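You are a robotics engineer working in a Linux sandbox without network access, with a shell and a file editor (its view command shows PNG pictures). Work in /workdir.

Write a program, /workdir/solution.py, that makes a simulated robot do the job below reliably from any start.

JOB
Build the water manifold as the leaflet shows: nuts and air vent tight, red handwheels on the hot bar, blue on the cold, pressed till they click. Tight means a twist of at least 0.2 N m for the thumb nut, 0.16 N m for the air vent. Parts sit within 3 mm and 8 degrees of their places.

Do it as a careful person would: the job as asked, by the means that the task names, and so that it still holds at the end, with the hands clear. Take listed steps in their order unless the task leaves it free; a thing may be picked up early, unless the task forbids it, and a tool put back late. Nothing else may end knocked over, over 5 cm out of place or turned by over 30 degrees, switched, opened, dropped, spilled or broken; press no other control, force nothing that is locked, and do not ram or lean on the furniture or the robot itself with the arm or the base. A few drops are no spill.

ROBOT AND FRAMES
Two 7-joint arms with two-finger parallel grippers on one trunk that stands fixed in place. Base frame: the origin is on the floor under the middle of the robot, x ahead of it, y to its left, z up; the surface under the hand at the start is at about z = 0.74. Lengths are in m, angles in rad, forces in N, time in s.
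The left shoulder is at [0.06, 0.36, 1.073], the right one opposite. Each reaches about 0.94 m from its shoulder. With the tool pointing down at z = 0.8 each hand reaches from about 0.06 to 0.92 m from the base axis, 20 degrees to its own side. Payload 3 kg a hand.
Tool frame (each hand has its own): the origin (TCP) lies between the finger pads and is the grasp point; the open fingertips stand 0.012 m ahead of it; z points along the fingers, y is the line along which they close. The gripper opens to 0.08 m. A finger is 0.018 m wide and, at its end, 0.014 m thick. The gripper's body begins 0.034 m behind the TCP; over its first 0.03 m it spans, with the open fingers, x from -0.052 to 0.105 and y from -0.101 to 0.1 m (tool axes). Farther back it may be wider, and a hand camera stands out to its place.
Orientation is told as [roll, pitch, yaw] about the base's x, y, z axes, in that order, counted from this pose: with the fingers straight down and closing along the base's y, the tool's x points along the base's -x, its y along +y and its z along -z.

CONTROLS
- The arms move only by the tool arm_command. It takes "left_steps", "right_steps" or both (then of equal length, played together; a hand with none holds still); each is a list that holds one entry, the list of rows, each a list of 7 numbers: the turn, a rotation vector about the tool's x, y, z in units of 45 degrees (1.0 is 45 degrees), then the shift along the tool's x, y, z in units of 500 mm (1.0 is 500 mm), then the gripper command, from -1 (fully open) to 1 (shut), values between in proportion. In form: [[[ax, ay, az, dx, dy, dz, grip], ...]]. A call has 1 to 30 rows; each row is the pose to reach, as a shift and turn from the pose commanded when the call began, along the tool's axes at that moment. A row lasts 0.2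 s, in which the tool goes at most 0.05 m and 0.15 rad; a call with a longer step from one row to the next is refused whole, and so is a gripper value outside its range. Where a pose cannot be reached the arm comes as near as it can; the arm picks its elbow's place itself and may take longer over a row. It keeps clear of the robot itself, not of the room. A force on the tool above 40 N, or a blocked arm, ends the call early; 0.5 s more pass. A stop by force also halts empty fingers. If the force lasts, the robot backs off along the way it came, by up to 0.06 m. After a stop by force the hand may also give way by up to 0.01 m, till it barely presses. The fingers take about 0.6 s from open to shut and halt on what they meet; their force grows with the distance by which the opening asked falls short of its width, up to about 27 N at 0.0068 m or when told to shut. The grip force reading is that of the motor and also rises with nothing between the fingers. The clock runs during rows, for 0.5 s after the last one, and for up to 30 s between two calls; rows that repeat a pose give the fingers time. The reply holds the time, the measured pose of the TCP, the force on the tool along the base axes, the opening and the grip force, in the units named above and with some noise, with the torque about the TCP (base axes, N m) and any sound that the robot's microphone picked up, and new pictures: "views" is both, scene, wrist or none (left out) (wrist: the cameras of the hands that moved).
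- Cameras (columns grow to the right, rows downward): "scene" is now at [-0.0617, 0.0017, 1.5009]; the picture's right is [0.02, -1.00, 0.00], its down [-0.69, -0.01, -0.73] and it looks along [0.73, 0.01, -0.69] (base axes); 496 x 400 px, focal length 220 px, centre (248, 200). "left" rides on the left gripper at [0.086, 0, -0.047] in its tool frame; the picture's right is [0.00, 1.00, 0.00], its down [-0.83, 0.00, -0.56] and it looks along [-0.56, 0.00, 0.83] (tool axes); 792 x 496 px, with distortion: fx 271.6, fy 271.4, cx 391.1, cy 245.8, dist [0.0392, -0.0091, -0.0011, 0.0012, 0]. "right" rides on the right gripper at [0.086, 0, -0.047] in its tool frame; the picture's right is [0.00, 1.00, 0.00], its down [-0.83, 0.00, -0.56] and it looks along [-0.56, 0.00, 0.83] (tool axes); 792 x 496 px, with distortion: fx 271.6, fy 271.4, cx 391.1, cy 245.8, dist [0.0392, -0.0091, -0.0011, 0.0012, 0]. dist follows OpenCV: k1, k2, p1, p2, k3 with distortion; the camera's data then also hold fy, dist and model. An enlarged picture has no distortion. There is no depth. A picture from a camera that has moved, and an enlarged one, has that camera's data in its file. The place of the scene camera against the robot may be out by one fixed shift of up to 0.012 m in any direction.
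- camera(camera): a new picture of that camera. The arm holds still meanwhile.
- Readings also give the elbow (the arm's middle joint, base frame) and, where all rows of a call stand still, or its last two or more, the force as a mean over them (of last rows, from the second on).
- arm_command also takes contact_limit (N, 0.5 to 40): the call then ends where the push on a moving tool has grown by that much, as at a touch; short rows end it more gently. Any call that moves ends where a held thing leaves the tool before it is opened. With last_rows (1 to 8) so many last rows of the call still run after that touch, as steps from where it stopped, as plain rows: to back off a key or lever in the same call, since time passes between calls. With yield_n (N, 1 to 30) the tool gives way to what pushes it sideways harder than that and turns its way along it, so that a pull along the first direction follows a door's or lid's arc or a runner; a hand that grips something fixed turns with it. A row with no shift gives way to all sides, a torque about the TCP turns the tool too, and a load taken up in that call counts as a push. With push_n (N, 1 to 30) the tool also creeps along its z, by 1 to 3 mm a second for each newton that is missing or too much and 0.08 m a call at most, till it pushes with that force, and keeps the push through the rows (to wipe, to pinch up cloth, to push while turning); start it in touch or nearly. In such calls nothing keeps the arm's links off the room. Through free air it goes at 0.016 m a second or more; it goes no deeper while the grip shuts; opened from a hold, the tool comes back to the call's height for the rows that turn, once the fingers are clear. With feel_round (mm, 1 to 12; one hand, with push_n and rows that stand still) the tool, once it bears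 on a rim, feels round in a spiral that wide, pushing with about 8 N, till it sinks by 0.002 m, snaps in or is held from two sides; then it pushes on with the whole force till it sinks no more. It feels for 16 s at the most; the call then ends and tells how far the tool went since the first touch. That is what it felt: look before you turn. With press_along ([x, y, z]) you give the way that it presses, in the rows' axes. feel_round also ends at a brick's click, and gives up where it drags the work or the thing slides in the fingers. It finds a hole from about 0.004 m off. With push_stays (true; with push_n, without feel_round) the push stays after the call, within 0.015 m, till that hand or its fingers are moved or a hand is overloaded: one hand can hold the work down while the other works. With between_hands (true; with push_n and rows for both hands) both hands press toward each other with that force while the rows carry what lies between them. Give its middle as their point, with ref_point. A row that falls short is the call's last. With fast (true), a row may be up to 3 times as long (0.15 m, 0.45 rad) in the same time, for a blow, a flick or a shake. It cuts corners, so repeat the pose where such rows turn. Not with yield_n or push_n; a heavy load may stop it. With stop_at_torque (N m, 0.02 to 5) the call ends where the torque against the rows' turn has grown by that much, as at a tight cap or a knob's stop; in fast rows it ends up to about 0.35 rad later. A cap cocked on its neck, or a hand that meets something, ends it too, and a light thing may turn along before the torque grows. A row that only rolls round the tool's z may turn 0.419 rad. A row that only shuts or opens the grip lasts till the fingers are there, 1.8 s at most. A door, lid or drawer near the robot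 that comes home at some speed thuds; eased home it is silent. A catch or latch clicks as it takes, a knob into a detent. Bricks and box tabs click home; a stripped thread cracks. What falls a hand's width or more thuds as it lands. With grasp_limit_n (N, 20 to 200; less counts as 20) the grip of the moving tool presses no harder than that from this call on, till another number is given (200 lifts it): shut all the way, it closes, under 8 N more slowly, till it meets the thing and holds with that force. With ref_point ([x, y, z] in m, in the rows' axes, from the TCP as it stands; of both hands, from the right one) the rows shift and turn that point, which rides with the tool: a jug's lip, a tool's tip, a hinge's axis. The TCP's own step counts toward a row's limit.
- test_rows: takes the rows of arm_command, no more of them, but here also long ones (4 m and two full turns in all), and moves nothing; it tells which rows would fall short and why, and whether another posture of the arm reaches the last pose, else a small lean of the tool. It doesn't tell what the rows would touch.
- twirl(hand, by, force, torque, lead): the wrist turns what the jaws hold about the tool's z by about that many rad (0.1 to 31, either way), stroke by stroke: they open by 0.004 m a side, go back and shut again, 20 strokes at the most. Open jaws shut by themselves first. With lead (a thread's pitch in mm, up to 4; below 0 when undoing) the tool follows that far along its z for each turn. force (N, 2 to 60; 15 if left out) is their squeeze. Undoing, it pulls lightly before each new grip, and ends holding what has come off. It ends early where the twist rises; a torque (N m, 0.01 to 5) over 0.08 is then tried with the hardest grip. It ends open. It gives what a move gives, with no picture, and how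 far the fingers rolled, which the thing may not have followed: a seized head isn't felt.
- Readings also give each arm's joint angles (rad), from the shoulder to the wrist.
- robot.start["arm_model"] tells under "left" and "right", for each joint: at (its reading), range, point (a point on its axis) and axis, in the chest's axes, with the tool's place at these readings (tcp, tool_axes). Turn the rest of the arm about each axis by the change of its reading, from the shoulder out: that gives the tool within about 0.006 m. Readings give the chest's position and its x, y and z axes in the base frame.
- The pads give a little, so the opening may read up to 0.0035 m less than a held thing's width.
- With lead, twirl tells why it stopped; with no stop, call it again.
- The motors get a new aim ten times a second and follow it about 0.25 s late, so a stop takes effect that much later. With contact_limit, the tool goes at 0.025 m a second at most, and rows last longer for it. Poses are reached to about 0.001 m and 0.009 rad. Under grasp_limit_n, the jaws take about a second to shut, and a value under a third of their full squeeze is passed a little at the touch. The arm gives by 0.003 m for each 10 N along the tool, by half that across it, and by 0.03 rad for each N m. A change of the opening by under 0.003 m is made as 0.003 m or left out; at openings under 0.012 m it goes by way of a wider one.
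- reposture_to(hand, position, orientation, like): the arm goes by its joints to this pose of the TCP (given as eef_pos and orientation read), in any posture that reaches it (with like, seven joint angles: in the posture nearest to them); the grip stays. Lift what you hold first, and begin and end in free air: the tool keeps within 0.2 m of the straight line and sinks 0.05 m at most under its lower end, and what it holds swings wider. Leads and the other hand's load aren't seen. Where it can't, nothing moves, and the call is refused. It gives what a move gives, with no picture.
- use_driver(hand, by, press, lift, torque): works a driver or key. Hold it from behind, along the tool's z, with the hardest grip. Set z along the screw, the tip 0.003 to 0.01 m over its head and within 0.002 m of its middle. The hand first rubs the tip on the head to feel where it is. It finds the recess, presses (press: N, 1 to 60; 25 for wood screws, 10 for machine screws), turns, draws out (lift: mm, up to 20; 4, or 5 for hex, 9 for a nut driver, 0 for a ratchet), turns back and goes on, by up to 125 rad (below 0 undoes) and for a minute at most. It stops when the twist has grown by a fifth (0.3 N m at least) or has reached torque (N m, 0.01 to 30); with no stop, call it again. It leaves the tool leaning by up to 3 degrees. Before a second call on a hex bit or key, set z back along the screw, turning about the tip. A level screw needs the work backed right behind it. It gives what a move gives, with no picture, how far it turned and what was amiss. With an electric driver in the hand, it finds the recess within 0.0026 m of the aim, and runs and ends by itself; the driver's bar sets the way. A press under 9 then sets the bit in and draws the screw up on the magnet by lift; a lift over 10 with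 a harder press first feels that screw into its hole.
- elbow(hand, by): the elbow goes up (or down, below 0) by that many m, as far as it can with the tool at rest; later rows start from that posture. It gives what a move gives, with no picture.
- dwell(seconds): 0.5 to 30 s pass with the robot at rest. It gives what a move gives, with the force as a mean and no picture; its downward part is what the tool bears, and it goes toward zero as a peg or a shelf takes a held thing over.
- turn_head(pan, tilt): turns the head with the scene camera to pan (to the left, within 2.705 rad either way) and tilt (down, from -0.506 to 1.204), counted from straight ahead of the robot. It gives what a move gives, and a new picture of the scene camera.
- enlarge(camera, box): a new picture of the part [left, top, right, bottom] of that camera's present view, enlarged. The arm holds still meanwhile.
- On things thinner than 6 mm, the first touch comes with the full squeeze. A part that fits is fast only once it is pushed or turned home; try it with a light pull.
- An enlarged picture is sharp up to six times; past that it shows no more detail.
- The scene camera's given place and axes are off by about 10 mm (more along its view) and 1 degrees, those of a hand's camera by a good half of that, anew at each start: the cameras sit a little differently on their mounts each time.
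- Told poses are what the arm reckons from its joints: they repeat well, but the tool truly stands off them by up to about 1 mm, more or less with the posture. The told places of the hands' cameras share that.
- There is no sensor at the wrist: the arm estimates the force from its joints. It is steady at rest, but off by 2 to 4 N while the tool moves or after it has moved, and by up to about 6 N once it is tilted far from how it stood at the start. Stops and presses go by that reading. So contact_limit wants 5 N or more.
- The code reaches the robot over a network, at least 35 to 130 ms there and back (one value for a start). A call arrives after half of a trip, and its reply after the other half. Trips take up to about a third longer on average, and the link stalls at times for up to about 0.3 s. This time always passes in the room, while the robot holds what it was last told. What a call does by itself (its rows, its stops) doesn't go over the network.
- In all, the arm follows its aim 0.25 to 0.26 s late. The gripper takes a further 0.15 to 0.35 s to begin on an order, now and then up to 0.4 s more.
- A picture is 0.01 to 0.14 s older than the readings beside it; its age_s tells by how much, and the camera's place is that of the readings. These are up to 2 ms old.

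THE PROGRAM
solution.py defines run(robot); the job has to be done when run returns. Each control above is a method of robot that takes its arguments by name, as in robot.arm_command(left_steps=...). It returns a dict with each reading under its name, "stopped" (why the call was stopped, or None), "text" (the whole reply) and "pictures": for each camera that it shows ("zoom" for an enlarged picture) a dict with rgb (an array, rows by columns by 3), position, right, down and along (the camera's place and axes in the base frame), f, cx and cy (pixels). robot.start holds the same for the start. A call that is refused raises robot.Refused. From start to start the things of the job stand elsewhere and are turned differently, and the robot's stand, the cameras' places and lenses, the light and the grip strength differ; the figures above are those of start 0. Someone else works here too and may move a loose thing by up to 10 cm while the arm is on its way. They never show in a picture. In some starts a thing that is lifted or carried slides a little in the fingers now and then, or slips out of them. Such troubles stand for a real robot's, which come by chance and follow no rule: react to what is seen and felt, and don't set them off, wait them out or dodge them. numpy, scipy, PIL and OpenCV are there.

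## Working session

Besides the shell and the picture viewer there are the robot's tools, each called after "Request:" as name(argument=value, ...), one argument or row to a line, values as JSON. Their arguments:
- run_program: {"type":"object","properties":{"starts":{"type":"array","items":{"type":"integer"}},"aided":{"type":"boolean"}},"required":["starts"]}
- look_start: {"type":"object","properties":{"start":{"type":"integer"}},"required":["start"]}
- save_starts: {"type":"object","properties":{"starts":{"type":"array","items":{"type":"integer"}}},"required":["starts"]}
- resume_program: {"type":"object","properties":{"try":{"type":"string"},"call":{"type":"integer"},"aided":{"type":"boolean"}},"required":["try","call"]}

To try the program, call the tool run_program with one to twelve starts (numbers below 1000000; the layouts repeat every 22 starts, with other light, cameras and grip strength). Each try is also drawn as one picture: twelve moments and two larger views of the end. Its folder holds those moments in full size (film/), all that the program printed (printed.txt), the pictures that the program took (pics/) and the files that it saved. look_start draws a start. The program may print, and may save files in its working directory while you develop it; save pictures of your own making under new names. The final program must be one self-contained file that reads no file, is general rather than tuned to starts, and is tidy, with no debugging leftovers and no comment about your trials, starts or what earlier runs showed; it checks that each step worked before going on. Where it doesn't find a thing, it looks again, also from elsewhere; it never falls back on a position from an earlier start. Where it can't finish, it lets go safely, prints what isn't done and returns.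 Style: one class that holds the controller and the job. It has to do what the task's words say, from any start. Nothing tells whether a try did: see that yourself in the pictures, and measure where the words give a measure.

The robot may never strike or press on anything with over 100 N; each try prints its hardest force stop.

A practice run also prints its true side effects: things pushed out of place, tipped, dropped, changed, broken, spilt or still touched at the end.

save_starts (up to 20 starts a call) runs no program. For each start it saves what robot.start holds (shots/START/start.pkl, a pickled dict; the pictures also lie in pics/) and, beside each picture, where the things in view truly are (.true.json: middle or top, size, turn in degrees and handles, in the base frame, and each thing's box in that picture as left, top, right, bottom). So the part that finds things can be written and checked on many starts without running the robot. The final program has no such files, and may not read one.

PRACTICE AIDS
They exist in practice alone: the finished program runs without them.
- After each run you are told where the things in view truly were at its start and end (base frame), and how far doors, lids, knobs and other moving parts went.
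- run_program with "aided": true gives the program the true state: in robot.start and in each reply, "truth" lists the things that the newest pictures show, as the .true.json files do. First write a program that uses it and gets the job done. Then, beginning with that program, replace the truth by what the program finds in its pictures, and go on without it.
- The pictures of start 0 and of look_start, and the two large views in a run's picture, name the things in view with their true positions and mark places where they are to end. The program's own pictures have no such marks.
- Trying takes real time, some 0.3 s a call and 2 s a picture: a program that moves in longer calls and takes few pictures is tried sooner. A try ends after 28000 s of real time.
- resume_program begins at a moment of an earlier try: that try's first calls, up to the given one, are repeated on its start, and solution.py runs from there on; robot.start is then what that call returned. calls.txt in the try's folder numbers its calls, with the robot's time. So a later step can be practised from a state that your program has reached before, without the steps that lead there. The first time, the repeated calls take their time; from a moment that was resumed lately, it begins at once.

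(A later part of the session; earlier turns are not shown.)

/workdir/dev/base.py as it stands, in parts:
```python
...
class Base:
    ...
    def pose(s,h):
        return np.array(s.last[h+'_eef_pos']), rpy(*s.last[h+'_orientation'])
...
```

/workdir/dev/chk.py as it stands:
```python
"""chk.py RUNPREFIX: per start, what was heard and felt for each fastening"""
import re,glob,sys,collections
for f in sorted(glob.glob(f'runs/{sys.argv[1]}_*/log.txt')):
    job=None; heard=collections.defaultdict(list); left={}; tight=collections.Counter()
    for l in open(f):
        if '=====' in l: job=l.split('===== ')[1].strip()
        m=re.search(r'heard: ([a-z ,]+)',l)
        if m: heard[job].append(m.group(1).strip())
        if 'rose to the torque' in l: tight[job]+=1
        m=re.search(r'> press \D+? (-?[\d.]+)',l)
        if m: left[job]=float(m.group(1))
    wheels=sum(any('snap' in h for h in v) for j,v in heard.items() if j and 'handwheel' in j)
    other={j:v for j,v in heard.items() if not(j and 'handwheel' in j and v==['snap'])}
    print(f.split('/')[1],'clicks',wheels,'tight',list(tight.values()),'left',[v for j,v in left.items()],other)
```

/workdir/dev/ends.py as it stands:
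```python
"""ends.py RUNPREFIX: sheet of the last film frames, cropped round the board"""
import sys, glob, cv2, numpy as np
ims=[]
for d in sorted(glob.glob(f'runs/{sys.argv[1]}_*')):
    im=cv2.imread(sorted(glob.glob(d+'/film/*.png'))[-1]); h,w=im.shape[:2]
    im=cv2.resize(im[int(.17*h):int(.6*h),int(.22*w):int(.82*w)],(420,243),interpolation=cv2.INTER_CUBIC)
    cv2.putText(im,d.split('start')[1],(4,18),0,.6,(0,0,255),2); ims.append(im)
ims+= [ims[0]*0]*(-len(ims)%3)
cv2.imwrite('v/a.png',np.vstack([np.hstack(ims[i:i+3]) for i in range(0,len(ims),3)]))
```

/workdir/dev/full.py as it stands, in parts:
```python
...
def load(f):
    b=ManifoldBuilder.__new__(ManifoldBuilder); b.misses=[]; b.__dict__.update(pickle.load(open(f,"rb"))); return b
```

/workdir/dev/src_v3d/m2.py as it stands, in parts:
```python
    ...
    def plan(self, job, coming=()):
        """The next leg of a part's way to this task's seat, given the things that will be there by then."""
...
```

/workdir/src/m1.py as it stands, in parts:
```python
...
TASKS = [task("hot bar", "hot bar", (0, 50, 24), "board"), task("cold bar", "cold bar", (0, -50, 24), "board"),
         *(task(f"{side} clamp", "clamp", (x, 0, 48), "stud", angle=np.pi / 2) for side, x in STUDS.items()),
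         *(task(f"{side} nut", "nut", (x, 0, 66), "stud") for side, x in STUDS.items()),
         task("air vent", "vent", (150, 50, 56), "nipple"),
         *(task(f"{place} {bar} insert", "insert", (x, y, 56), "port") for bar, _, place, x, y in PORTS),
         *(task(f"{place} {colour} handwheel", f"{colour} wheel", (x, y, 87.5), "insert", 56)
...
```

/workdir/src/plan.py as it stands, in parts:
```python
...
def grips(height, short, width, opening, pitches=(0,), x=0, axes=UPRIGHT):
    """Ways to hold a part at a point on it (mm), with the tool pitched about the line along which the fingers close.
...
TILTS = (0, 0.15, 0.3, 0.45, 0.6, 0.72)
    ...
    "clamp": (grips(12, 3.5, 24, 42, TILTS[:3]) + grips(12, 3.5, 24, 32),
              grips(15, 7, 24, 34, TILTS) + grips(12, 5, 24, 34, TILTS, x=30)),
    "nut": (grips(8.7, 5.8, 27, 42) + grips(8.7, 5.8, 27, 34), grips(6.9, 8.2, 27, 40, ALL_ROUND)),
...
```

```bash
cd /workdir && rm -rf dev/src_v3e && cp -r src dev/src_v3e && python3 dev/chk.py 037; python3 dev/ends.py 037; cat src/m1.py src/m2.py
```

```text
037_start124 clicks 6 tight [2, 2, 2] left [0.4, -0.2, 0.0, 0.7, 0.4, 0.6, 0.3, 0.3, 0.5] {}


# ---------------------------------------------------------------- the job

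TRAVEL = 0.90
ROWS_PER_CALL = 24
ATTEMPTS = 10

# The places over which a hand's camera looks down on the table.
LOOKOUTS = [(0.75, 0.37), (0.75, -0.28), (0.72, 0.06), (0.68, 0.26), (0.68, -0.17), (0.8, 0.5), (0.8, -0.42)]
# How far over its seat a part meets what takes it, and how far over it rests once it has entered (mm).
ENTRY = {"hot bar": (18, 2), "cold bar": (18, 2), "clamp": (36, 2), "nut": (18, 10), "vent": (12, 8),
         "insert": (14, 12.5), "red wheel": (11, 6), "blue wheel": (11, 6)}
# The pitch (mm) of a part's thread, and the twist to tighten it with (N m).
THREADS = {"nut": (1.25, 0.3), "vent": (1.25, 0.26)}
# The height on a part of the face on which the fingertips press or feel (mm).
FACES = {"nut": 13.9, "vent": 40, "insert": 25.7, "red wheel": 17, "blue wheel": 17}


def task(name, kind, seat, host, host_height=0, angle=0.0):
    """A part's place on the board (mm), and the feature there that takes it."""
    return SimpleNamespace(name=name, kind=kind, seat=frame(np.multiply(seat, MM), turn(angle * Z)), host=host,
                           host_pose=frame(np.array([*seat[:2], host_height]) * MM * (host != "board")))


STUDS = {"left": -105, "right": 105}
PORTS = [(bar, colour, place, x, y) for bar, colour, y in (("hot", "red", 50), ("cold", "blue", -50))
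         for place, x in (("left", -60), ("middle", 0), ("right", 60))]
TASKS = [task("hot bar", "hot bar", (0, 50, 24), "board"), task("cold bar", "cold bar", (0, -50, 24), "board"),
         *(task(f"{side} clamp", "clamp", (x, 0, 48), "stud", angle=np.pi / 2) for side, x in STUDS.items()),
         *(task(f"{side} nut", "nut", (x, 0, 66), "stud") for side, x in STUDS.items()),
         task("air vent", "vent", (150, 50, 56), "nipple"),
         *(task(f"{place} {bar} insert", "insert", (x, y, 56), "port") for bar, _, place, x, y in PORTS),
         *(task(f"{place} {colour} handwheel", f"{colour} wheel", (x, y, 87.5), "insert", 56)
           for _, colour, place, x, y in PORTS)]


class ManifoldBuilder:
    """Drives the two arms and builds the manifold step by step."""

    def __init__(self, robot):
        self.robot = robot
        self.state = dict(robot.start)
        self.opening = {hand: min(robot.start[f"{hand}_width"], FULL_OPENING) for hand in SIDE}
        self.mount = {hand: MOUNT for hand in SIDE}
        self.level = {hand: 0.0 for hand in SIDE}
        self.pictures, self.white = {}, {}
        self.board = None
        self.leaflet = None
        self.loose = []
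        self.done = []
        self.held = None
        self.entered = None
        self.clicked = False
        self.last_place = None
        self.misses = []

    # ------------------------------------------------------------ moving

    def call(self, control, **arguments):
        try:
            reply = getattr(self.robot, control)(**arguments)
        except self.robot.Refused as refusal:
            raise RuntimeError(f"{control} was refused ({refusal})") from None
        self.state.update(reply)
        self.clicked |= "snap" in reply["text"]
        return reply

    def tool(self, hand):
        """A hand's pose, with heights set right by where that hand has found the table."""
        axes = Rotation.from_euler("xyz", self.state[f"{hand}_orientation"]).as_matrix() @ np.diag([-1, 1, -1])
        return frame(self.state[f"{hand}_eef_pos"] - self.level[hand] * Z, axes)

    def width(self, hand):
        return self.state[f"{hand}_width"]

    def play(self, paths, **options):
        """Runs the hands through equally long lists of poses; tells whether nothing stopped them."""
        starts = {hand: self.tool(hand) for hand in paths}
        for first in range(0, max(map(len, paths.values())), ROWS_PER_CALL):
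            parts = {hand: poses[first:first + ROWS_PER_CALL] for hand, poses in paths.items()}
            steps = {f"{hand}_steps": [[row(starts[hand], pose, self.opening[hand]) for pose in poses]]
                     for hand, poses in parts.items()}
            if self.call("arm_command", **steps, **options)["stopped"]:
                return False
            starts = {hand: poses[-1] for hand, poses in parts.items()}
        return True

    def move(self, hand, *stations, step=0.04, rest=1, **options):
        poses = [self.tool(hand)]
        for station in stations:
            poses += path(hand, poses[-1], station, row_count(hand, poses[-1], station, step))
        return self.play({hand: poses[1:] + poses[-1:] * rest}, **options)

    def move_both(self, targets, step=0.04, **options):
        count = max(row_count(hand, self.tool(hand), pose, step) for hand, pose in targets.items())
        return self.play({hand: path(hand, self.tool(hand), pose, count) + [pose]
                          for hand, pose in targets.items()}, **options)

    def go(self, hand, *stations, **options):
        """A move through free air."""
        if not self.move(hand, *stations, **options):
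            raise RuntimeError(f"the {hand} hand was stopped on its way ({self.state['stopped']})")

    def travel(self, hand, target, **options):
        """Goes to a pose over the top of everything on the table."""
        stations = [at_height(pose, TRAVEL) for pose in (self.tool(hand), target) if pose[2, 3] < TRAVEL - 0.005]
        self.go(hand, *stations, target, **options)

    def rise(self, hand):
        here = self.tool(hand)
        if here[2, 3] < TRAVEL - 0.005:
            self.go(hand, *(raised(here, height) for height in (0.007, 0.014, 0.021)),
                    at_height(here, max(TRAVEL, here[2, 3] + 0.021)))

    def line_up(self, hand, target):
        for _ in range(3):
            if gap(self.tool(hand), target) > 0.4 * MM:
                self.go(hand, target)
        if gap(self.tool(hand), target) > 2 * MM:
            raise RuntimeError(f"the {hand} hand does not reach its place")

    def set_jaws(self, hand, opening):
        self.opening[hand] = opening
        self.play({hand: [self.tool(hand)] * 3})

    def park(self, hand):
        here = self.tool(hand)
        if SIDE[hand] * here[1, 3] < 0.45 or here[2, 3] < 0.97:
            facing = np.clip(SIDE[hand] * attitude(hand, here)[1], 0.3, 3.2)
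            self.travel(hand, frame((0.56, 0.5 * SIDE[hand], 1.0), tool_axes(SIDE[hand] * facing)))

    def take_turn(self, hand):
        """Makes room for this hand, and sets its shoulder straight where that has wound up."""
        self.park("left" if hand == "right" else "right")
        if abs(self.state[f"{hand}_joint angles"][2]) > 1.2:
            self.park(hand)
            self.call("reposture_to", hand=hand, position=list(self.state[f"{hand}_eef_pos"]),
                      orientation=list(self.state[f"{hand}_orientation"]),
                      like=list(self.robot.start[f"{hand}_joint angles"]))

    # ------------------------------------------------------------ seeing

    def look(self, hand, points=None):
        """A view from a hand's camera, enlarged to the given points."""
        if points is None:
            picture = self.pictures[hand] = self.call("camera", camera=hand)["pictures"][hand]
        else:
            whole = self.pictures[hand]
            size = whole["rgb"].shape[1::-1]
            lens = np.array([[whole["f"], 0, whole["cx"]], [0, whole["f"], whole["cy"]], [0, 0, 1]])
            pixels = project(SimpleNamespace(camera=self.tool(hand) @ self.mount[hand], lens=lens), points)
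            low, high = pixels.min(0).clip(0, size), pixels.max(0).clip(0, size)
            half = np.multiply(size, np.clip(np.max((high - low + 16) / size), 1 / 6, 1) / 2)
            middle = np.clip((low + high) / 2, half, size - half)
            box = [int(round(value)) for value in (*middle - half, *middle + half)]
            picture = self.call("enlarge", camera=hand, box=box)["pictures"]["zoom"]
        axes = Rotation.from_matrix(np.c_[picture["right"], picture["down"], picture["along"]]).as_matrix()
        tool = frame(self.tool(hand)[:3, 3], axes @ MOUNT[:3, :3].T)
        view = make_view(picture, tool @ self.mount[hand])
        view.hand, view.blockers = tool, [(fingers_shape(self.width(hand)), tool, 2 * MM)]
        if points is None:
            self.white[hand] = table_tint(view)
        view.white = self.white[hand]
        return view

    def sight_board(self, hand):
        for x, y in ((0.75, 0.06), (0.72, -0.06), (0.72, 0.2)):
            pose = viewpoint(np.array([x, y, TABLE]), 0.33, np.pi, 0.0, 0.45)
            self.travel(hand, within_reach(hand, pose))
            board = board_from_labels(self.look(hand))
            if board is not None:
                return board
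        raise RuntimeError("the mounting board is not to be seen")

    def calibrate(self, hand):
        """Finds how a camera sits on its hand, by looking at the board's labels from all round."""
        self.take_turn(hand)
        for _ in range(3):
            board, views = self.sight_board(hand), []
            labels = carry(board, block((-100, 100), (-80, 80), (12, 13)) * MM)
            for facing, tilt, distance, slant in ((4.0, 0, 0.22, 0.35), (3.1, -0.3, 0.25, 0.7), (3.1, 0, 0.2, 0.2),
                                                  (2.3, 0, 0.22, 0.35), (1.6, 0, 0.25, 0.3), (0.7, 0, 0.23, 0.2),
                                                  (0.0, 0.1, 0.2, 0.0), (0.0, 0.5, 0.3, 0.0), (-0.4, 0.5, 0.2, -0.1)):
                pose = viewpoint(board[:3, 3] + 0.012 * Z, distance, SIDE[hand] * facing, tilt, slant)
                self.travel(hand, within_reach(hand, at_height(pose, max(pose[2, 3], TRAVEL))), rest=2)
                views.append(self.look(hand, labels))
            mount, board, misfit = solve_mount(views, board)
            if misfit < 0.3:
                self.mount[hand] = mount
                self.level[hand] += board[2, 3] - TABLE
                self.board = at_height(board, TABLE)
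                return
        raise RuntimeError(f"the {hand} camera could not be calibrated")

    def overview(self, x, y):
        """A view straight down on the part of the table round this place."""
        hand, middle = "left" if y > 0.1 else "right", np.array([x, y, TABLE])
        self.take_turn(hand)
        self.opening[hand] = FULL_OPENING
        self.travel(hand, within_reach(hand, viewpoint(middle, 0.37, 0.0, 0.4)))
        return self.look(hand, middle + oblong((-0.23, 0.23), (-0.3, 0.3), 0))

    def close_up(self, hand, kind, pose, margin, facing, tilt, slant):
        """A near view of a thing, from slant off the vertical toward facing."""
        top = np.r_[middle_of(kind, pose)[:2], carry(pose, SHAPES[kind].corners)[:, 2].max()]
        spot = viewpoint(top, max(0.15, 0.7 * extent(kind)), facing, tilt, slant)
        self.take_turn(hand)
        self.opening[hand] = FULL_OPENING
        self.travel(hand, within_reach(hand, at_height(spot, max(spot[2, 3], TRAVEL))))
        return self.look(hand, surroundings(kind, pose, margin))

    def inspect(self, hand, kind, pose, tool):
        """Measures where a thing is, with the hand turned as in the given tool pose."""
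        lean, facing = attitude(hand, tool)
        tilt = lean @ turn(facing * Z) @ -Y
        view = self.close_up(hand, kind, pose, 6 * MM, facing, tilt, 0.05 if kind in ROUND else 0.45)
        seen = self.confirm(view, kind, pose)
        if not has_paint(view, kind, seen):
            raise RuntimeError(f"the {kind} has moved")
        return seen

    @staticmethod
    def confirm(view, kind, pose, blockers=()):
        seen, support = settle(view, kind, pose, blockers=blockers)
        if support < 0.45 or wrong_way_up(view, kind, seen):
            raise RuntimeError(f"the {kind} is not where it was")
        return at_height(seen, pose[2, 3])

    def assembly(self, board=None):
        """The board and the parts that are fitted so far."""
        board = self.board if board is None else board
        return [thing("board", board), *(thing(job.kind, board @ job.seat) for job in self.done)]

    def find_board(self):
        for x, y in ((0.72, self.board[1, 3]), (0.68, -0.03), (0.68, 0.15)):
            view = self.overview(x, y)
            trials = [settle(view, "board", pose, blockers=screens(self.assembly(pose)[1:]))
                      for pose in [self.board, *candidates(view, "board", [])]]
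            pose, support = ranked(trials)[0]
            if support > 0.5:
                self.board = at_height(pose, TABLE)
                return
        raise RuntimeError("the mounting board is not to be seen")

    def find_leaflet(self):
        """Finds the leaflet's stand, which hands and loads must keep clear of."""
        trials = []
        for y in (0.04, -0.08, 0.14):
            self.take_turn("right")
            self.travel("right", within_reach("right", viewpoint(np.array([0.95, y, TABLE]), 0.4, 0.0, 0.9, -0.55)))
            trials = ranked(trials + [leaflet_foot(self.look("right"))])
            if trials[0][1] > 0.8:
                break
        self.leaflet = thing("leaflet", trials[0][0])

    def survey(self, view):
        """Finds anew the things that stand on the table."""
        fallen = [each for each in self.loose if each.fallen]
        known = self.assembly() + fallen
        wanted = {kind: count - sum(each.kind == kind for each in known) for kind, count in STOCK.items()}
        self.loose = fallen + spot_things(view, wanted, known, [each for each in self.loose if not each.fallen])

    def missing(self, kind):
        return sum(each.kind == kind for each in self.assembly() + self.loose) < STOCK[kind]

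    def failed_grips(self, pose):
        return [miss.grip for miss in self.misses if gap(miss.part.pose, pose) < 0.01]

    def hunt(self, view, job):
        """Looks for a part that has got away, in whatever way it has come to rest."""
        kind, known, trials = job.kind, self.assembly() + self.loose, []
        seat = raised(self.board @ job.seat, ENTRY[kind][1] * MM / 2)
        for guesses in strays(view, kind, known, seat)[:3]:
            place = middle_of(kind, guesses[0])
            hand = "left" if place[1] > self.board[1, 3] else "right"
            outward = bearing(hand, place)
            views = [self.close_up(hand, kind, guesses[0], 0.035, outward + SIDE[hand] * facing, tilt, slant)
                     for facing, tilt, slant in ((0, 0.3, 0.0), (2.8, 0.0, 0.5))]
            pose, support = recognise(views, kind, guesses[:10], screens(known))
            trials.append((pose, support - 0.06 * len(self.failed_grips(pose))))
            if trials[-1][1] > 0.65:
                break
        pose, support = max(trials, key=lambda trial: trial[1], default=(None, 0))
        if support > 0.52:
            slots = [slot for slot in empty_slots(known) if gap(slot, pose) < 0.008 and kind == "insert"]
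            self.loose.append(thing(kind, at_height(pose, slots[0][2, 3]) if slots else pose, fallen=True))

    def locate(self, job):
        """Looks over the table till all parts of a task's kind are accounted for."""
        places = [each.pose[:3, 3] for each in self.loose if each.kind == job.kind]
        lost = self.missing(job.kind) and self.last_place is not None
        y = self.last_place[1] if lost else np.mean(places, axis=0)[1] if places else 0
        for index, lookout in enumerate(sorted(LOOKOUTS, key=lambda lookout: abs(lookout[1] - y))):
            view = self.overview(*lookout)
            if self.missing(job.kind) and (lost or index > 1):
                self.hunt(view, job)
            self.survey(view)
            if not self.missing(job.kind):
                return

    # ------------------------------------------------------------ planning

    def heights(self, without=None, coming=()):
        return relief([each for each in (self.leaflet, *self.assembly(), *self.loose, *coming) if each is not without])

    def plan(self, job, coming=()):
        """The next leg of a part's way to this task's seat, given the things that will be there by then."""
        parts = [each for each in self.loose if each.kind == job.kind]
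        if not parts:
            raise RuntimeError(f"no {job.kind} is to be seen")
        parts.sort(key=lambda part: stretch(part.pose))
        for part in parts:
            part.failed_grips = self.failed_grips(part.pose)
        for group in ([part for part in parts if part.fallen], [part for part in parts if not part.fallen]):
            for stops, part in itertools.product(range(4 if job.kind in ROUND else 3), group):
                now, later = self.heights(part), self.heights(part, coming)
                leg = first_leg(part, self.board @ job.seat, now, later, stops) if stops < 3 else scoop(part, now)
                if leg:
                    leg.last = not stops
                    return leg
        return None
```

```bash
cd /workdir && cat src/m3.py src/arm.py
```

```text
    # ------------------------------------------------------------ handling

    def pick(self, leg):
        """Measures where a part is, comes down on it and takes it in the planned grip."""
        hand, part = leg.hand, leg.part
        self.loose = [each for each in self.loose if each is not part]
        self.last_place = part.pose[:3, 3]
        seen = self.inspect(hand, part.kind, part.pose, leg.start)
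        tool = seen @ inverse(part.pose) @ leg.start
        self.opening[hand] = leg.grip.opening
        self.travel(hand, raised(tool, 0.035))
        view = self.look(hand, surroundings(part.kind, seen, 6 * MM))
        if gap(self.confirm(view, part.kind, seen, screens(self.assembly())), seen) > 3 * MM:
            raise RuntimeError(f"the {part.kind} has moved")
        self.move(hand, tool, step=0.005, contact_limit=10)
        if np.linalg.norm((self.tool(hand) - tool)[:3, 3]) > 3 * MM:
            self.misses.append(leg)
            raise RuntimeError(f"the fingers met something on the way down to the {part.kind}")
        self.set_jaws(hand, 0.0)
        if not self.holds(leg):
            self.misses.append(leg)
            raise RuntimeError(f"the {part.kind} is not between the fingers")
        leg.hold = inverse(self.tool(hand)) @ tool @ inverse(leg.grip.pose)
        leg.hold[1, 3] -= (leg.hold @ leg.grip.pose)[1, 3]
        self.held = leg
        self.check_hold()

    def holds(self, leg):
        return leg.grip.widths[0] < self.width(leg.hand) < leg.grip.widths[1]

    def check_hold(self):
        """Looks where the part now sits between the fingers; tells whether it is seen there."""
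        hand, kind, hold = self.held.hand, self.held.part.kind, self.held.hold
        view = self.look(hand, surroundings(kind, self.tool(hand) @ hold, 8 * MM))
        slack = np.array([1.5 * MM, 0.3 * MM, MM, 0, 0.02, 0])
        trials = [fit([view], SHAPES[kind], view.hand @ hold, wider * slack, pivot=view.hand) for wider in (1, 3)]
        pose, support = trials[int(trials[1][1] > trials[0][1] + 0.1)]
        seen = inverse(view.hand) @ pose
        # Along the line of sight the camera judges poorly, so a small shift is taken for a slide downward.
        down, ray = -view.hand[2, :3], unit(hold[:3, 3] - self.mount[hand][:3, 3])
        slide, depth = np.linalg.lstsq(np.c_[down, ray], (seen - hold)[:3, 3], rcond=None)[0]
        swing = Rotation.from_matrix((seen @ inverse(hold))[:3, :3]).magnitude() * extent(kind) / 2
        if support > 0.45 and (abs(depth) > 3.5 * MM or swing > 2 * MM):
            self.held.hold = seen
        elif support > 0.45 and abs(slide) > 1.5 * MM:
            self.held.hold = frame(slide * down) @ hold
        return support > 0.45

    def aim(self):
        """The tool pose that puts the held part at its goal."""
        return self.held.end @ inverse(self.held.grip.pose) @ inverse(self.held.hold)

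    def haul(self, height):
        """Carries the held part to this height over its goal."""
        hand = self.held.hand
        self.go(hand, raised(self.tool(hand), 0.018), step=0.006, rest=0)
        target = raised(self.aim(), height)
        self.go(hand, *carry_path(self.held, self.tool(hand), target, self.heights(), self.board), target)

    def lower(self, hand, target, limit=10):
        """Comes down till something bears the load; gives the height left over the target."""
        self.move(hand, raised(target, -0.004), step=0.002, rest=0, contact_limit=limit)
        return self.tool(hand)[2, 3] - target[2, 3]

    def ease_off(self, hand, sideways=(0, 0)):
        """Takes the load off a hand that is pressing down, and pulling sideways by so much."""
        back = np.r_[np.negative(sideways), max(self.state[f"{hand}_force"][2], 0) * 0.5 * MM]
        self.move(hand, frame(back) @ self.tool(hand), step=0.004)

    def release(self):
        leg, self.held = self.held, None
        self.set_jaws(leg.hand, leg.grip.opening)
        self.rise(leg.hand)

    def set_down(self):
        """Puts the held part on the table at its goal."""
        leg = self.held
        self.haul(0.014)
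        self.check_hold()
        self.lower(leg.hand, at_height(self.aim(), min(self.aim()[2, 3], leg.end[2, 3])), 6)
        self.last_place = leg.goal[:3, 3]
        if not leg.part.fallen:
            self.loose.append(thing(leg.part.kind, leg.goal))
        self.release()

    def fetch(self, job, coming=()):
        """Moves a part about until it can go straight to its seat; gives that last leg."""
        for _ in range(7):
            self.locate(job)
            leg = self.plan(job, coming)
            if leg is None:
                self.make_room(job)
            elif leg.last:
                return leg
            else:
                self.pick(leg)
                self.set_down()
        raise RuntimeError(f"the {job.kind} could not be brought within reach")

    def make_room(self, job):
        """Draws the board away from a part that has fallen close behind it."""
        places = [carry(inverse(self.board), middle_of(each.kind, each.pose)) for each in self.loose if each.fallen]
        if not any(place[1] > 0.09 for place in places) or self.board[0, 3] < BOARD_X - 0.03:
            raise RuntimeError(f"no hand can bring the {job.name} to its place")
        self.draw_board(BOARD_X - 0.05)

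    def draw_board(self, x):
        """Draws the board this near, by its studs or by the nuts on them."""
        hooks, drawn = {}, {}
        for hand, along in STUDS.items():
            radius = 0.0135 if any(job.name == f"{hand} nut" for job in self.done) else 0.004
            stud = carry(self.board, (along * MM, 0, 0.078))
            leaning = [frame(stud, turn(-lean * Y) @ tool_axes(SIDE[hand] * np.pi / 2)) for lean in np.arange(5) / 10]
            hooks[hand] = next((pose for pose in leaning if spare_reach(hand, pose) > 0.005), leaning[-1])
            drawn[hand] = frame((x - 0.011, *stud[1:]), hooks[hand][:3, :3])
            self.opening[hand] = 2 * (radius + 0.011)
        self.move_both({hand: at_height(pose, TRAVEL) for hand, pose in hooks.items()})
        if self.move_both(hooks, step=0.005, contact_limit=10):
            self.move_both(drawn, step=0.006)
            self.move_both({hand: frame(0.008 * X) @ self.tool(hand) for hand in SIDE})
        self.move_both({hand: at_height(self.tool(hand), TRAVEL) for hand in SIDE})
        self.loose = [each for each in self.loose if not each.fallen]
        self.find_board()



# ---------------------------------------------------------------- hands

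SIDE = {"left": 1, "right": -1}
MOUNT = frame((0.086, 0, -0.047), turn(-0.5973 * Y) @ turn(np.pi / 2 * Z))
DOWNWARD = np.diag([1.0, -1.0, -1.0])
FULL_OPENING = 0.08


def wrap(angle):
    return (angle + np.pi) % (2 * np.pi) - np.pi


def heading(vector):
    return np.arctan2(vector[1], vector[0])


def shoulder(hand):
    return np.array([0.06, 0.36 * SIDE[hand], 1.073])


def stretch(pose):
    """How far a pose lies from the nearer shoulder, seen from above."""
    return min(gap(pose, frame(shoulder(hand))) for hand in SIDE)


def bearing(hand, point):
    return heading(point - shoulder(hand))


def tool_axes(facing, tilt=0.0):
    """Fingers down with the camera toward facing; a tilt swings the fingertips that way too."""
    return turn(facing * Z) @ turn(-tilt * Y) @ DOWNWARD


def raised(pose, height):
    return frame(pose[:3, 3] + height * Z, pose[:3, :3])


def at_height(pose, height):
    return raised(pose, height - pose[2, 3])


def attitude(hand, pose):
    """A tool's lean (a level rotation vector) and its facing, unwrapped within the wrist's range."""
    axis = np.cross(-Z, pose[:3, 2])
    lean = unit(axis) * np.arctan2(np.linalg.norm(axis), -pose[2, 2])
    middle = bearing(hand, pose[:3, 3]) + 2.35 * SIDE[hand]
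    return lean, middle + wrap(heading(turn(-lean) @ pose[:3, 0]) - middle)


def roll(hand, pose):
    """How far the tool's facing is turned from straight out toward the hand's own side."""
    return SIDE[hand] * (attitude(hand, pose)[1] - bearing(hand, pose[:3, 3]))


def spare_reach(hand, pose):
    """How much farther the wrist could go; below zero where the pose is out of reach or beyond the wrist's range."""
    offset = pose[:3, 3] - 0.207 * pose[:3, 2] - shoulder(hand)
    along = offset @ pose[:3, 2]
    across = np.linalg.norm(offset - along * pose[:3, 2]) - 0.088
    span = np.hypot(along, across)
    bend = np.arctan2(across, along) - np.arccos(min((span ** 2 + 0.0476) / (0.7856 * span), 1)) - 0.212
    return 0.712 - span if span > 0.712 or bend > -0.54 and -0.4 < roll(hand, pose) < 5.1 else -1.0


def path(hand, start, end, count):
    """Poses from start to end that roll the wrist the way round that it can go."""
    (lean, facing), (end_lean, end_facing) = attitude(hand, start), attitude(hand, end)
    return [frame(start[:3, 3] + share * (end[:3, 3] - start[:3, 3]),
                  turn(lean + share * (end_lean - lean)) @ tool_axes(facing + share * (end_facing - facing)))
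            for share in np.arange(1, count + 1) / count]


def row_count(hand, start, end, step):
    (lean, facing), (end_lean, end_facing) = attitude(hand, start), attitude(hand, end)
    swing = np.hypot(np.linalg.norm(end_lean - lean), end_facing - facing)
    return int(np.ceil(max(np.linalg.norm(end[:3, 3] - start[:3, 3]) / step, swing / 0.12, 1)))


def row(start, pose, opening):
    step = inverse(start) @ pose
    spin = Rotation.from_matrix(step[:3, :3]).as_rotvec()
    return [float(value) for value in (*spin / (np.pi / 4), *step[:3, 3] / 0.5, 1 - 2 * opening / FULL_OPENING)]


def viewpoint(point, distance, facing, tilt, slant=0.0):
    """The tool's pose from which its camera sees the point, slant off the vertical toward facing."""
    axes = tool_axes(facing, tilt)
    return frame(point + distance * turn(facing * Z) @ turn(slant * Y) @ Z - axes @ MOUNT[:3, 3], axes)


def within_reach(hand, pose):
    """The pose, drawn toward the shoulder if it lies too far out."""
    inward = unit((shoulder(hand) - pose[:3, 3]) * [1, 1, 0])
    for _ in range(40):
        if not -1 < spare_reach(hand, pose) < 0:
            break
        pose = frame(0.005 * inward) @ pose
    return pose
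```

```bash
cd /workdir && cat /tmp/c.py; cat dev/full.py; grep -n -A6 '"clamp"' src/core.py | head -40
```

```text
exec(open('/workdir/dev/full.py').read())
b=load('/workdir/runs/035_start13/state_0188_trouble.pkl')
p=[t for t in b.loose if t.kind=='clamp'][0]; p.failed_grips=[]; h=b.heights(p)
print(p.pose[:3].round(3), carry(inverse(b.board),p.pose[:3,3]))
for g in sum(GRIPS['clamp'],[]):
    out=[]
    for spin in SPINS[::12]:
        t=p.pose@spin@g.pose; pts=carry(t,hand_points(g.opening)); c=pts[:,2]-h[tuple(cells(pts).T)]
        out.append((round(spare_reach('left',t),2),round(1e3*c.min()),(hand_points(g.opening)[c.argmin()]*1e3).round().tolist()))
    print(g.pose[:3,3].round(3),out)
import sys,pickle,time,glob,json; sys.path.insert(0,'/workdir/dev')
exec(''.join(open(f).read() for f in ['/workdir/src/core.py','/workdir/src/arm.py','/workdir/src/find.py','/workdir/src/plan.py',*sorted(glob.glob('/workdir/src/m[0-9].py'))]))
np.set_printoptions(precision=4, suppress=True, linewidth=200)
def log(*a): pass
def load(f):
    b=ManifoldBuilder.__new__(ManifoldBuilder); b.misses=[]; b.__dict__.update(pickle.load(open(f,"rb"))); return b
126:    "clamp": shape([block((-72.4, 72.4), (-12, 12), (8, 18))]
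127-                   + [block((66.6 * way, 73.1 * way), (-12, 12), (0, 8)) for way in (-1, 1)], [ring(4.7, 18)]),
128-    "nut": shape([lathe([(12.9, 3.6), (13.5, 4.2), (13.5, 13.3), (12.9, 13.9)]), lathe([(8.5, 0), (8.5, 3.6)])],
129-                 [ring(4.4, 13.9), ring(4.4, 0)]),
130-    "vent": shape([lathe([(13.45, 0), (13.95, 0.5), (13.95, 36.9), (10.9, 40)]),
131-                   lathe([(4.9, 40), (4.9, 47), (3.9, 48)])]),
132-    "insert": shape([lathe([(10.8, 13), (11.3, 13.5), (11.3, 25.3), (10.6, 26)]),
```

View /workdir/v/a.png

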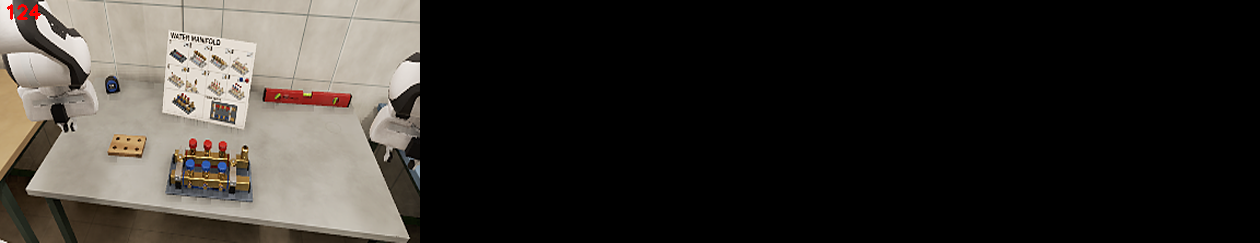

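```bash
cd /workdir && python3 - <<'E'
exec(open('dev/ed.py').read())
s=open('src/plan.py').read()
old="grips(15, 7, 24, 34, TILTS) + grips(12, 5, 24, 34, TILTS, x=30)),"
new="grips(15, 7, 24, 34, TILTS) + grips(12, 5, 24, 34, TILTS, x=30) + grips(12, 5, 24, 34, TILTS, x=52)),"
assert old in s
open('src/plan.py','w').write(s.replace(old,new))
E
cat > /tmp/c2.py <<'E'
exec(open('/workdir/dev/full.py').read())
b=load('/workdir/runs/035_start13/state_0188_trouble.pkl')
job=TASKS[len(b.done)]
t=time.time(); leg=b.plan(job); print(job.name, time.time()-t)
print(leg and (leg.hand, leg.grip.pose[:3,3], leg.last, leg.goal[:3,3], leg.part.pose[:3,3]))
E
OMP_NUM_THREADS=1 python3 /tmp/c2.py; awk 'length>120{print FILENAME": "FNR}' src/*.py
```

```text
right clamp 0.18554282188415527
('left', array([ 0.0552, -0.    ,  0.0186]), False, array([0.68 , 0.312, 0.74 ]), array([0.6847, 0.2799, 0.7408]))
src/debug.py: 13
src/debug.py: 14
src/debug.py: 19
src/debug.py: 33
src/debug.py: 44
src/debug.py: 53
src/debug.py: 59
src/debug.py: 65
src/debug.py: 66
```

```bash
cd /workdir && cat src/core.py
```

```text
import functools
import itertools
from types import SimpleNamespace

import cv2
import numpy as np
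from scipy.optimize import least_squares
from scipy.spatial import ConvexHull
from scipy.spatial.transform import Rotation

MM = 0.001
X, Y, Z = np.eye(3)


# ---------------------------------------------------------------- frames

def turn(vector):
    return Rotation.from_rotvec(vector).as_matrix()


def frame(position=(0, 0, 0), axes=np.eye(3)):
    result = np.eye(4)
    result[:3, :3], result[:3, 3] = axes, position
    return result


def carry(pose, points):
    """Points of a frame, told in the frame in which its pose is given."""
    return np.asarray(points, float) @ pose[:3, :3].T + pose[:3, 3]


def inverse(pose):
    return frame(-pose[:3, :3].T @ pose[:3, 3], pose[:3, :3].T)


def spun(pose, vector):
    """A pose turned about its own axes."""
    return pose @ frame(axes=turn(vector))


def gap(pose, other):
    """How far apart two poses are, seen from above."""
    return np.linalg.norm((pose - other)[:2, 3])


def unit(vector):
    return vector / (np.linalg.norm(vector, axis=-1, keepdims=True) + 1e-12)


# ---------------------------------------------------------------- shapes

def ring(radius, z, x=0.0, y=0.0):
    angles = np.linspace(0, 2 * np.pi, 40, endpoint=False)
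    return np.c_[x + radius * np.cos(angles), y + radius * np.sin(angles), np.full(40, z)]


def lathe(profile, x=0.0, y=0.0):
    return np.vstack([ring(radius, z, x, y) for radius, z in profile])


def block(xs, ys, zs, bevel=0.0):
    corners = np.array(list(itertools.product(xs, ys, zs)), float)
    if not bevel:
        return corners
    inward = np.sign(corners.mean(0) - corners) * bevel
    return np.vstack([corners + inward * (1 - axis) for axis in np.eye(3)])


def oblong(xs, ys, z):
    return np.array([[xs[i], ys[j], z] for i, j in ((0, 0), (1, 0), (1, 1), (0, 1))], float)


def shape(solids, marks=()):
    """Convex solids and closed lines on them (holes, labels), all given in mm."""
    solids = [solid * MM for solid in solids]
    faces = [np.unique(ConvexHull(solid).equations.round(7), axis=0) for solid in solids]
    return SimpleNamespace(solids=solids, faces=faces, marks=[mark * MM for mark in marks],
                           corners=np.vstack(solids))


def board_shape():
    solids = [block((-153.5, 186.5), (-92, 92), (3, 12), 1)]
    for y in (-50, 50):
        for x in (-105, 105):
            xs = (x - 10.9, x + 10.9)
            solids.append(block(xs, (y - 22.4, y + 22.4), (12, 22)))
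            solids += [np.vstack([block(xs, (y + way * 16.4, y + way * 22.4), (22, 37)),
                                  oblong(xs, (y + way * 19.4, y + way * 22.4), 41.8)]) for way in (-1, 1)]
        for x, way in ((-136.1, -1), (169.1, 1)):
            ys = (y - 11.8, y + 11.8)
            solids.append(np.vstack([block((x, x + way * 6.1), ys, (12, 34)),
                                     oblong((x + way * 3, x + way * 6.1), ys, 37.8)]))
    solids += [lathe([(3.9, 12), (3.9, 83), (3, 84)], x) for x in (-105, 105)]
    return shape(solids, [oblong((-80, 80), (38 * way, 62 * way), 12.05) for way in (1, -1)])


def bar_shape(nipple):
    solids = [block((-134.9, 167.9), (-15.9, 15.9), (0, 31.8), 1.2)]
    marks = [oblong((x - 2.7, x + 2.7), (-15, 15), 31.9) for x in (-86, 86)]
    for x in (-60, 0, 60):
        solids.append(lathe([(13.3, 31.8), (13.3, 45.4), (12.8, 45.9)], x))
        solids.append(lathe([(7, -34.9), (7, -15.9)], x, 16)[:, [0, 2, 1]])
        marks.append(ring(9.6, 45.9, x))
    if nipple:
        solids.append(lathe([(5.8, 31.8), (5.8, 43), (4.8, 44)], 150))
    return shape(solids, marks)


def fingers_shape(opening):
    solids = []
    for way in (-1, 1):
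        pad, shank, root = (way * (opening / MM / 2 + np.array(span)) for span in ((0, 14), (6, 14), (10, 34)))
        solids.append(np.vstack([block((-9, 9), pad, (-6, 9)), oblong((-6.5, 6.5), pad, 11.5)]))
        solids.append(np.vstack([oblong((-9, 9), shank, -6), oblong((-11, 11), root, -34)]))
    return shape(solids)


# The gripper's body, cable box and camera, in the tool frame.
PALM = shape([np.vstack([oblong((-22, 22), (-101, 101), -34), block((-32, 32), (-101, 101), (-100, -64))]),
              block((-52, -30), (-22, 22), (-78, -34)), block((66, 105), (-22, 22), (-72, -34))])
WHEEL = shape([lathe([(16, 0), (16.45, 0.5), (16.45, 14.8), (14, 17)])], [ring(4.4, 0)])
SHAPES = {
    "board": board_shape(),
    "hot bar": bar_shape(True),
    "cold bar": bar_shape(False),
    "clamp": shape([block((-72.4, 72.4), (-12, 12), (8, 18))]
                   + [block((66.6 * way, 73.1 * way), (-12, 12), (0, 8)) for way in (-1, 1)], [ring(4.7, 18)]),
    "nut": shape([lathe([(12.9, 3.6), (13.5, 4.2), (13.5, 13.3), (12.9, 13.9)]), lathe([(8.5, 0), (8.5, 3.6)])],
                 [ring(4.4, 13.9), ring(4.4, 0)]),
    "vent": shape([lathe([(13.45, 0), (13.95, 0.5), (13.95, 36.9), (10.9, 40)]),
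                   lathe([(4.9, 40), (4.9, 47), (3.9, 48)])]),
    "insert": shape([lathe([(10.8, 13), (11.3, 13.5), (11.3, 25.3), (10.6, 26)]),
                     lathe([(4, 26), (4, 40.8), (3, 41.8)]), lathe([(6.8, 0), (7.8, 1), (7.8, 13)])]),
    "holder": shape([block((-75, 75), (-50, 50), (0, 15))]),
    "leaflet": shape([block((x - 12, 130), (-228, 228), (0, 25 + 2.7 * x)) for x in range(0, 110, 6)]),
    "stud": shape([lathe([(3.9, 66), (3.9, 83), (3, 84)])]),
    "port": shape([lathe([(13.3, 56), (13.3, 69.5), (12.8, 70)])], [ring(9.6, 70)]),
    "nipple": shape([lathe([(5.8, 56), (5.8, 67), (4.8, 68)])]),
    "red wheel": WHEEL,
    "blue wheel": WHEEL,
}
ROUND = ("nut", "vent", "insert", "red wheel", "blue wheel", "stud", "port", "nipple")
UPRIGHT, LYING, TOPPLED = np.eye(3), turn(np.pi / 2 * Y), turn(-np.pi / 2 * X)


def thing(kind, pose, fallen=False):
    return SimpleNamespace(kind=kind, pose=pose, fallen=fallen, failed_grips=[])


def screens(things):
    """These things, as what may hide another from a camera."""
    return [(SHAPES[each.kind], each.pose, 0.0) for each in things]


def extent(kind):
    return np.ptp(SHAPES[kind].corners, axis=0).max()


def middle_of(kind, pose):
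    corners = carry(pose, SHAPES[kind].corners)
    return (corners.min(0) + corners.max(0)) / 2


def footing(kind, pose):
    """The point under the middle of a thing, level with its lowest part."""
    return np.r_[middle_of(kind, pose)[:2], carry(pose, SHAPES[kind].corners)[:, 2].min()]


def surroundings(kind, pose, margin):
    corners = carry(pose, SHAPES[kind].corners)
    return np.vstack([corners + margin * way for way in (X, -X, Y, -Y)])


def resting(kind, axes, place):
    """The pose of a thing that rests on this place, turned as given."""
    return frame(place - footing(kind, frame(axes=axes)), axes)


def skin(solids, spacing):
    """Points all over the surfaces of these solids."""
    points = []
    for solid in solids:
        for corners in solid[ConvexHull(solid).simplices]:
            count = int(np.ptp(corners, axis=0).max() / spacing) + 1
            shares = [(i, j, count - i - j) for i in range(count + 1) for j in range(count + 1 - i)]
            points.append(np.array(shares) @ corners / count)
    grain = spacing / 6
    return np.unique((np.vstack(points) / grain).round(), axis=0) * grain


# ---------------------------------------------------------------- pictures

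def make_view(picture, camera):
    """A picture without distortion, with the pose of its camera."""
    rgb = picture["rgb"]
    lens = np.array([[picture["f"], 0, picture["cx"] - 0.5],
                     [0, picture.get("fy", picture["f"]), picture["cy"] - 0.5], [0, 0, 1]])
    if picture.get("dist") is not None:
        rgb = cv2.undistort(rgb, lens, np.asarray(picture["dist"], float))
    red, green, blue = np.log(rgb.astype(np.float32) + 14).transpose(2, 0, 1)
    tint = np.dstack([(red + green + blue) / 3, red - green, green - blue])
    return SimpleNamespace(rgb=rgb, tint=tint, lens=lens, camera=camera, eye=camera[:3, 3],
                           blockers=[])


def project(view, points):
    seen = carry(inverse(view.camera), points) @ view.lens.T
    return seen[..., :2] / np.maximum(seen[..., 2:], 0.005)


def sight(view, pixels, height):
    """Where the rays through these pixels pass the given height."""
    pixels = np.asarray(pixels, float)
    rays = np.concatenate([pixels, np.ones_like(pixels[..., :1])], -1)
    rays = rays @ np.linalg.inv(view.lens).T @ view.camera[:3, :3].T
    return view.eye + rays * (height - view.eye[2]) / rays[..., 2:]


def in_picture(view, pixels, margin=2):
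    rows, columns = view.rgb.shape[:2]
    return np.all((pixels > margin) & (pixels < [columns - margin, rows - margin]), axis=-1)


def sample(image, pixels):
    return cv2.remap(image, pixels.astype(np.float32), None, cv2.INTER_LINEAR,
                     borderMode=cv2.BORDER_REPLICATE)


def hidden(eye, points, body, pose, slack):
    """Which points the body, shrunk by slack, hides from the eye."""
    eye, points = carry(inverse(pose), eye), carry(inverse(pose), points)
    result = np.zeros(len(points), bool)
    for faces in body.faces:
        start = faces[:, :3] @ eye + faces[:, 3] + slack
        change = (points - eye) @ faces[:, :3].T
        cross = -start / np.where(np.abs(change) < 1e-12, 1e-12, change)
        enter = np.where(change < 0, cross, 0).max(1)
        leave = np.where(change >= 0, cross, 1).min(1)
        result |= np.maximum(enter, 0) < np.minimum(leave, 1)
    return result


def outline(view, body, pose, blockers=()):
    """Points on those edges of a body that the view shows, and the edges' directions."""
    loops = [carry(pose, mark) for mark in body.marks]
    for solid in body.solids:
        corners = carry(pose, solid)
        rim = cv2.convexHull(project(view, corners).astype(np.float32), returnPoints=False)
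        loops.append(corners[rim[:, 0]])
    starts = np.vstack(loops)
    sides = np.vstack([np.roll(loop, -1, 0) - loop for loop in loops])
    lengths = np.linalg.norm(sides, axis=1) + 1e-12
    ends = np.cumsum(lengths)
    count = int(np.clip(ends[-1] / (0.7 * MM), 200, 3000))
    along = (np.arange(count) + 0.5) * ends[-1] / count
    which = np.searchsorted(ends, along)
    points = starts[which] + sides[which] * (1 - (ends[which] - along) / lengths[which])[:, None]
    shown = np.flatnonzero(in_picture(view, project(view, points), 4))
    shown = shown[::len(shown) // 1200 + 1]
    for other, place, margin in [(body, pose, -0.12 * MM), *view.blockers, *blockers]:
        shown = shown[~hidden(view.eye, points[shown], other, place, -margin)]
    return points[shown], unit(sides[which[shown]])


def edge_profiles(view, points, directions, span):
    """Edge strength across each model edge, out to span (m) on either side."""
    pixels = project(view, points)
    along = unit(project(view, points + 0.1 * MM * directions) - pixels)
    across = along[:, ::-1] * [1, -1]
    scale = view.lens[0, 0] / np.median(carry(inverse(view.camera), points)[:, 2])
    step = max(0.6, span * scale / 16)
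    reach = max(8, int(np.ceil(span * scale / step))) + 2
    smooth = cv2.GaussianBlur(view.tint, (0, 0), max(0.9, 0.8 * step))
    line = pixels[:, None] + np.arange(-reach, reach + 1)[:, None] * step * across[:, None]
    stride = max(1.2, 0.25 * MM * scale)
    profile = np.mean([sample(smooth, line + k * stride * along[:, None]) for k in range(-2, 3)], 0)
    strength = np.linalg.norm(profile[:, 2:] - profile[:, :-2], axis=2) / min(step, 1.2)
    return SimpleNamespace(pixels=pixels, across=across, strength=strength, step=step,
                           middle=reach - 1, scale=scale)


def edge_offsets(edges, span):
    """Offset (px) and weight of the clearest edge near each model point."""
    strength, rows = edges.strength, np.arange(len(edges.strength))
    offsets = (np.arange(strength.shape[1]) - edges.middle) * edges.step
    width = 0.6 * max(span * edges.scale, 2.5)
    crest = (strength[:, 1:-1] >= strength[:, :-2]) & (strength[:, 1:-1] > strength[:, 2:])
    merit = crest * strength[:, 1:-1] * np.exp(-0.5 * (offsets[1:-1] / width) ** 2)
    best = merit.argmax(1) + 1
    before, peak, after = (strength[rows, best + k] for k in (-1, 0, 1))
    between = np.clip(0.5 * (after - before) / np.maximum(2 * peak - before - after, 1e-6), -1, 1)
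    contrast = (peak - np.quantile(strength, 0.25, axis=1)) * (merit.max(1) > 0)
    return offsets[best] + between * edges.step, np.clip((contrast - 0.012) / 0.04, 0, 1)


def fit(views, body, pose, slack, blockers=(), pivot=None):
    """Lays a body's edges onto the pictures' edges.

    slack tells how far the pose may be off, as shifts along and turns about the pivot's axes.
    Gives the pose and the least share of its edges that a picture bears out."""
    pivot = frame(pose[:3, 3]) if pivot is None else pivot
    slack, held = np.array(slack, float), inverse(pivot) @ pose

    def posed(amounts):
        return pivot @ frame(amounts[:3] * slack[:3], turn(amounts[3:] * slack[3:])) @ held

    def measure(amounts, span=None):
        found, place = [], posed(amounts)
        nudged = [posed(amounts + 0.01 * way) @ inverse(place) for way in np.eye(6)]
        for view in views:
            points, directions = outline(view, body, place, blockers)
            if len(points) < 25:
                continue
            edges = edge_profiles(view, points, directions, span or MM)
            moved = np.array([project(view, carry(nudge, points)) for nudge in nudged]) - edges.pixels
            edges.slopes = 100 * (moved * edges.across).sum(2).T
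            found.append(edges)
        return found

    amounts = np.zeros(6)
    first = measure(amounts)
    if not first:
        return pose, 0.0
    doubt = max(np.sqrt((edges.slopes ** 2).sum(1).mean()) / edges.scale for edges in first)
    trials = np.random.default_rng(0).uniform(-2, 2, (2500, 6))
    spread = 1.0
    while doubt * spread > 0.5 * MM:
        merit = -0.004 * ((amounts + spread * trials) ** 2).sum(1)
        for edges in measure(amounts, 2.5 * doubt * spread):
            few = np.arange(0, len(edges.pixels), len(edges.pixels) // 250 + 1)
            places = np.rint(spread * trials @ edges.slopes[few].T / edges.step).astype(int) + edges.middle
            clear = np.pad(edges.strength[few], ((0, 0), (1, 1)))
            clear = clear / (clear + 0.1)
            merit += clear[np.arange(len(few)), np.clip(places + 1, 0, clear.shape[1] - 1)].mean(1)
        amounts = amounts + spread * trials[merit.argmax()]
        spread /= 3
    for span in (1.0 * MM, 0.7 * MM, 0.5 * MM, 0.4 * MM):
        matrix, vector, shares = np.eye(6), -amounts, []
        for edges in measure(amounts, span):
            offsets, weights = edge_offsets(edges, span)
            near = max(0.3 * MM * edges.scale, 1.2)
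            shares.append(np.mean(weights * (np.abs(offsets) < near)))
            weights = weights / (1 + (offsets / near) ** 2) ** 2 * 40 / len(offsets) / (0.4 * near) ** 2
            matrix = matrix + edges.slopes.T * weights @ edges.slopes
            vector = vector + edges.slopes.T @ (weights * offsets)
        amounts = amounts + np.linalg.solve(matrix, vector)
    return posed(amounts), min(shares, default=0.0)
```

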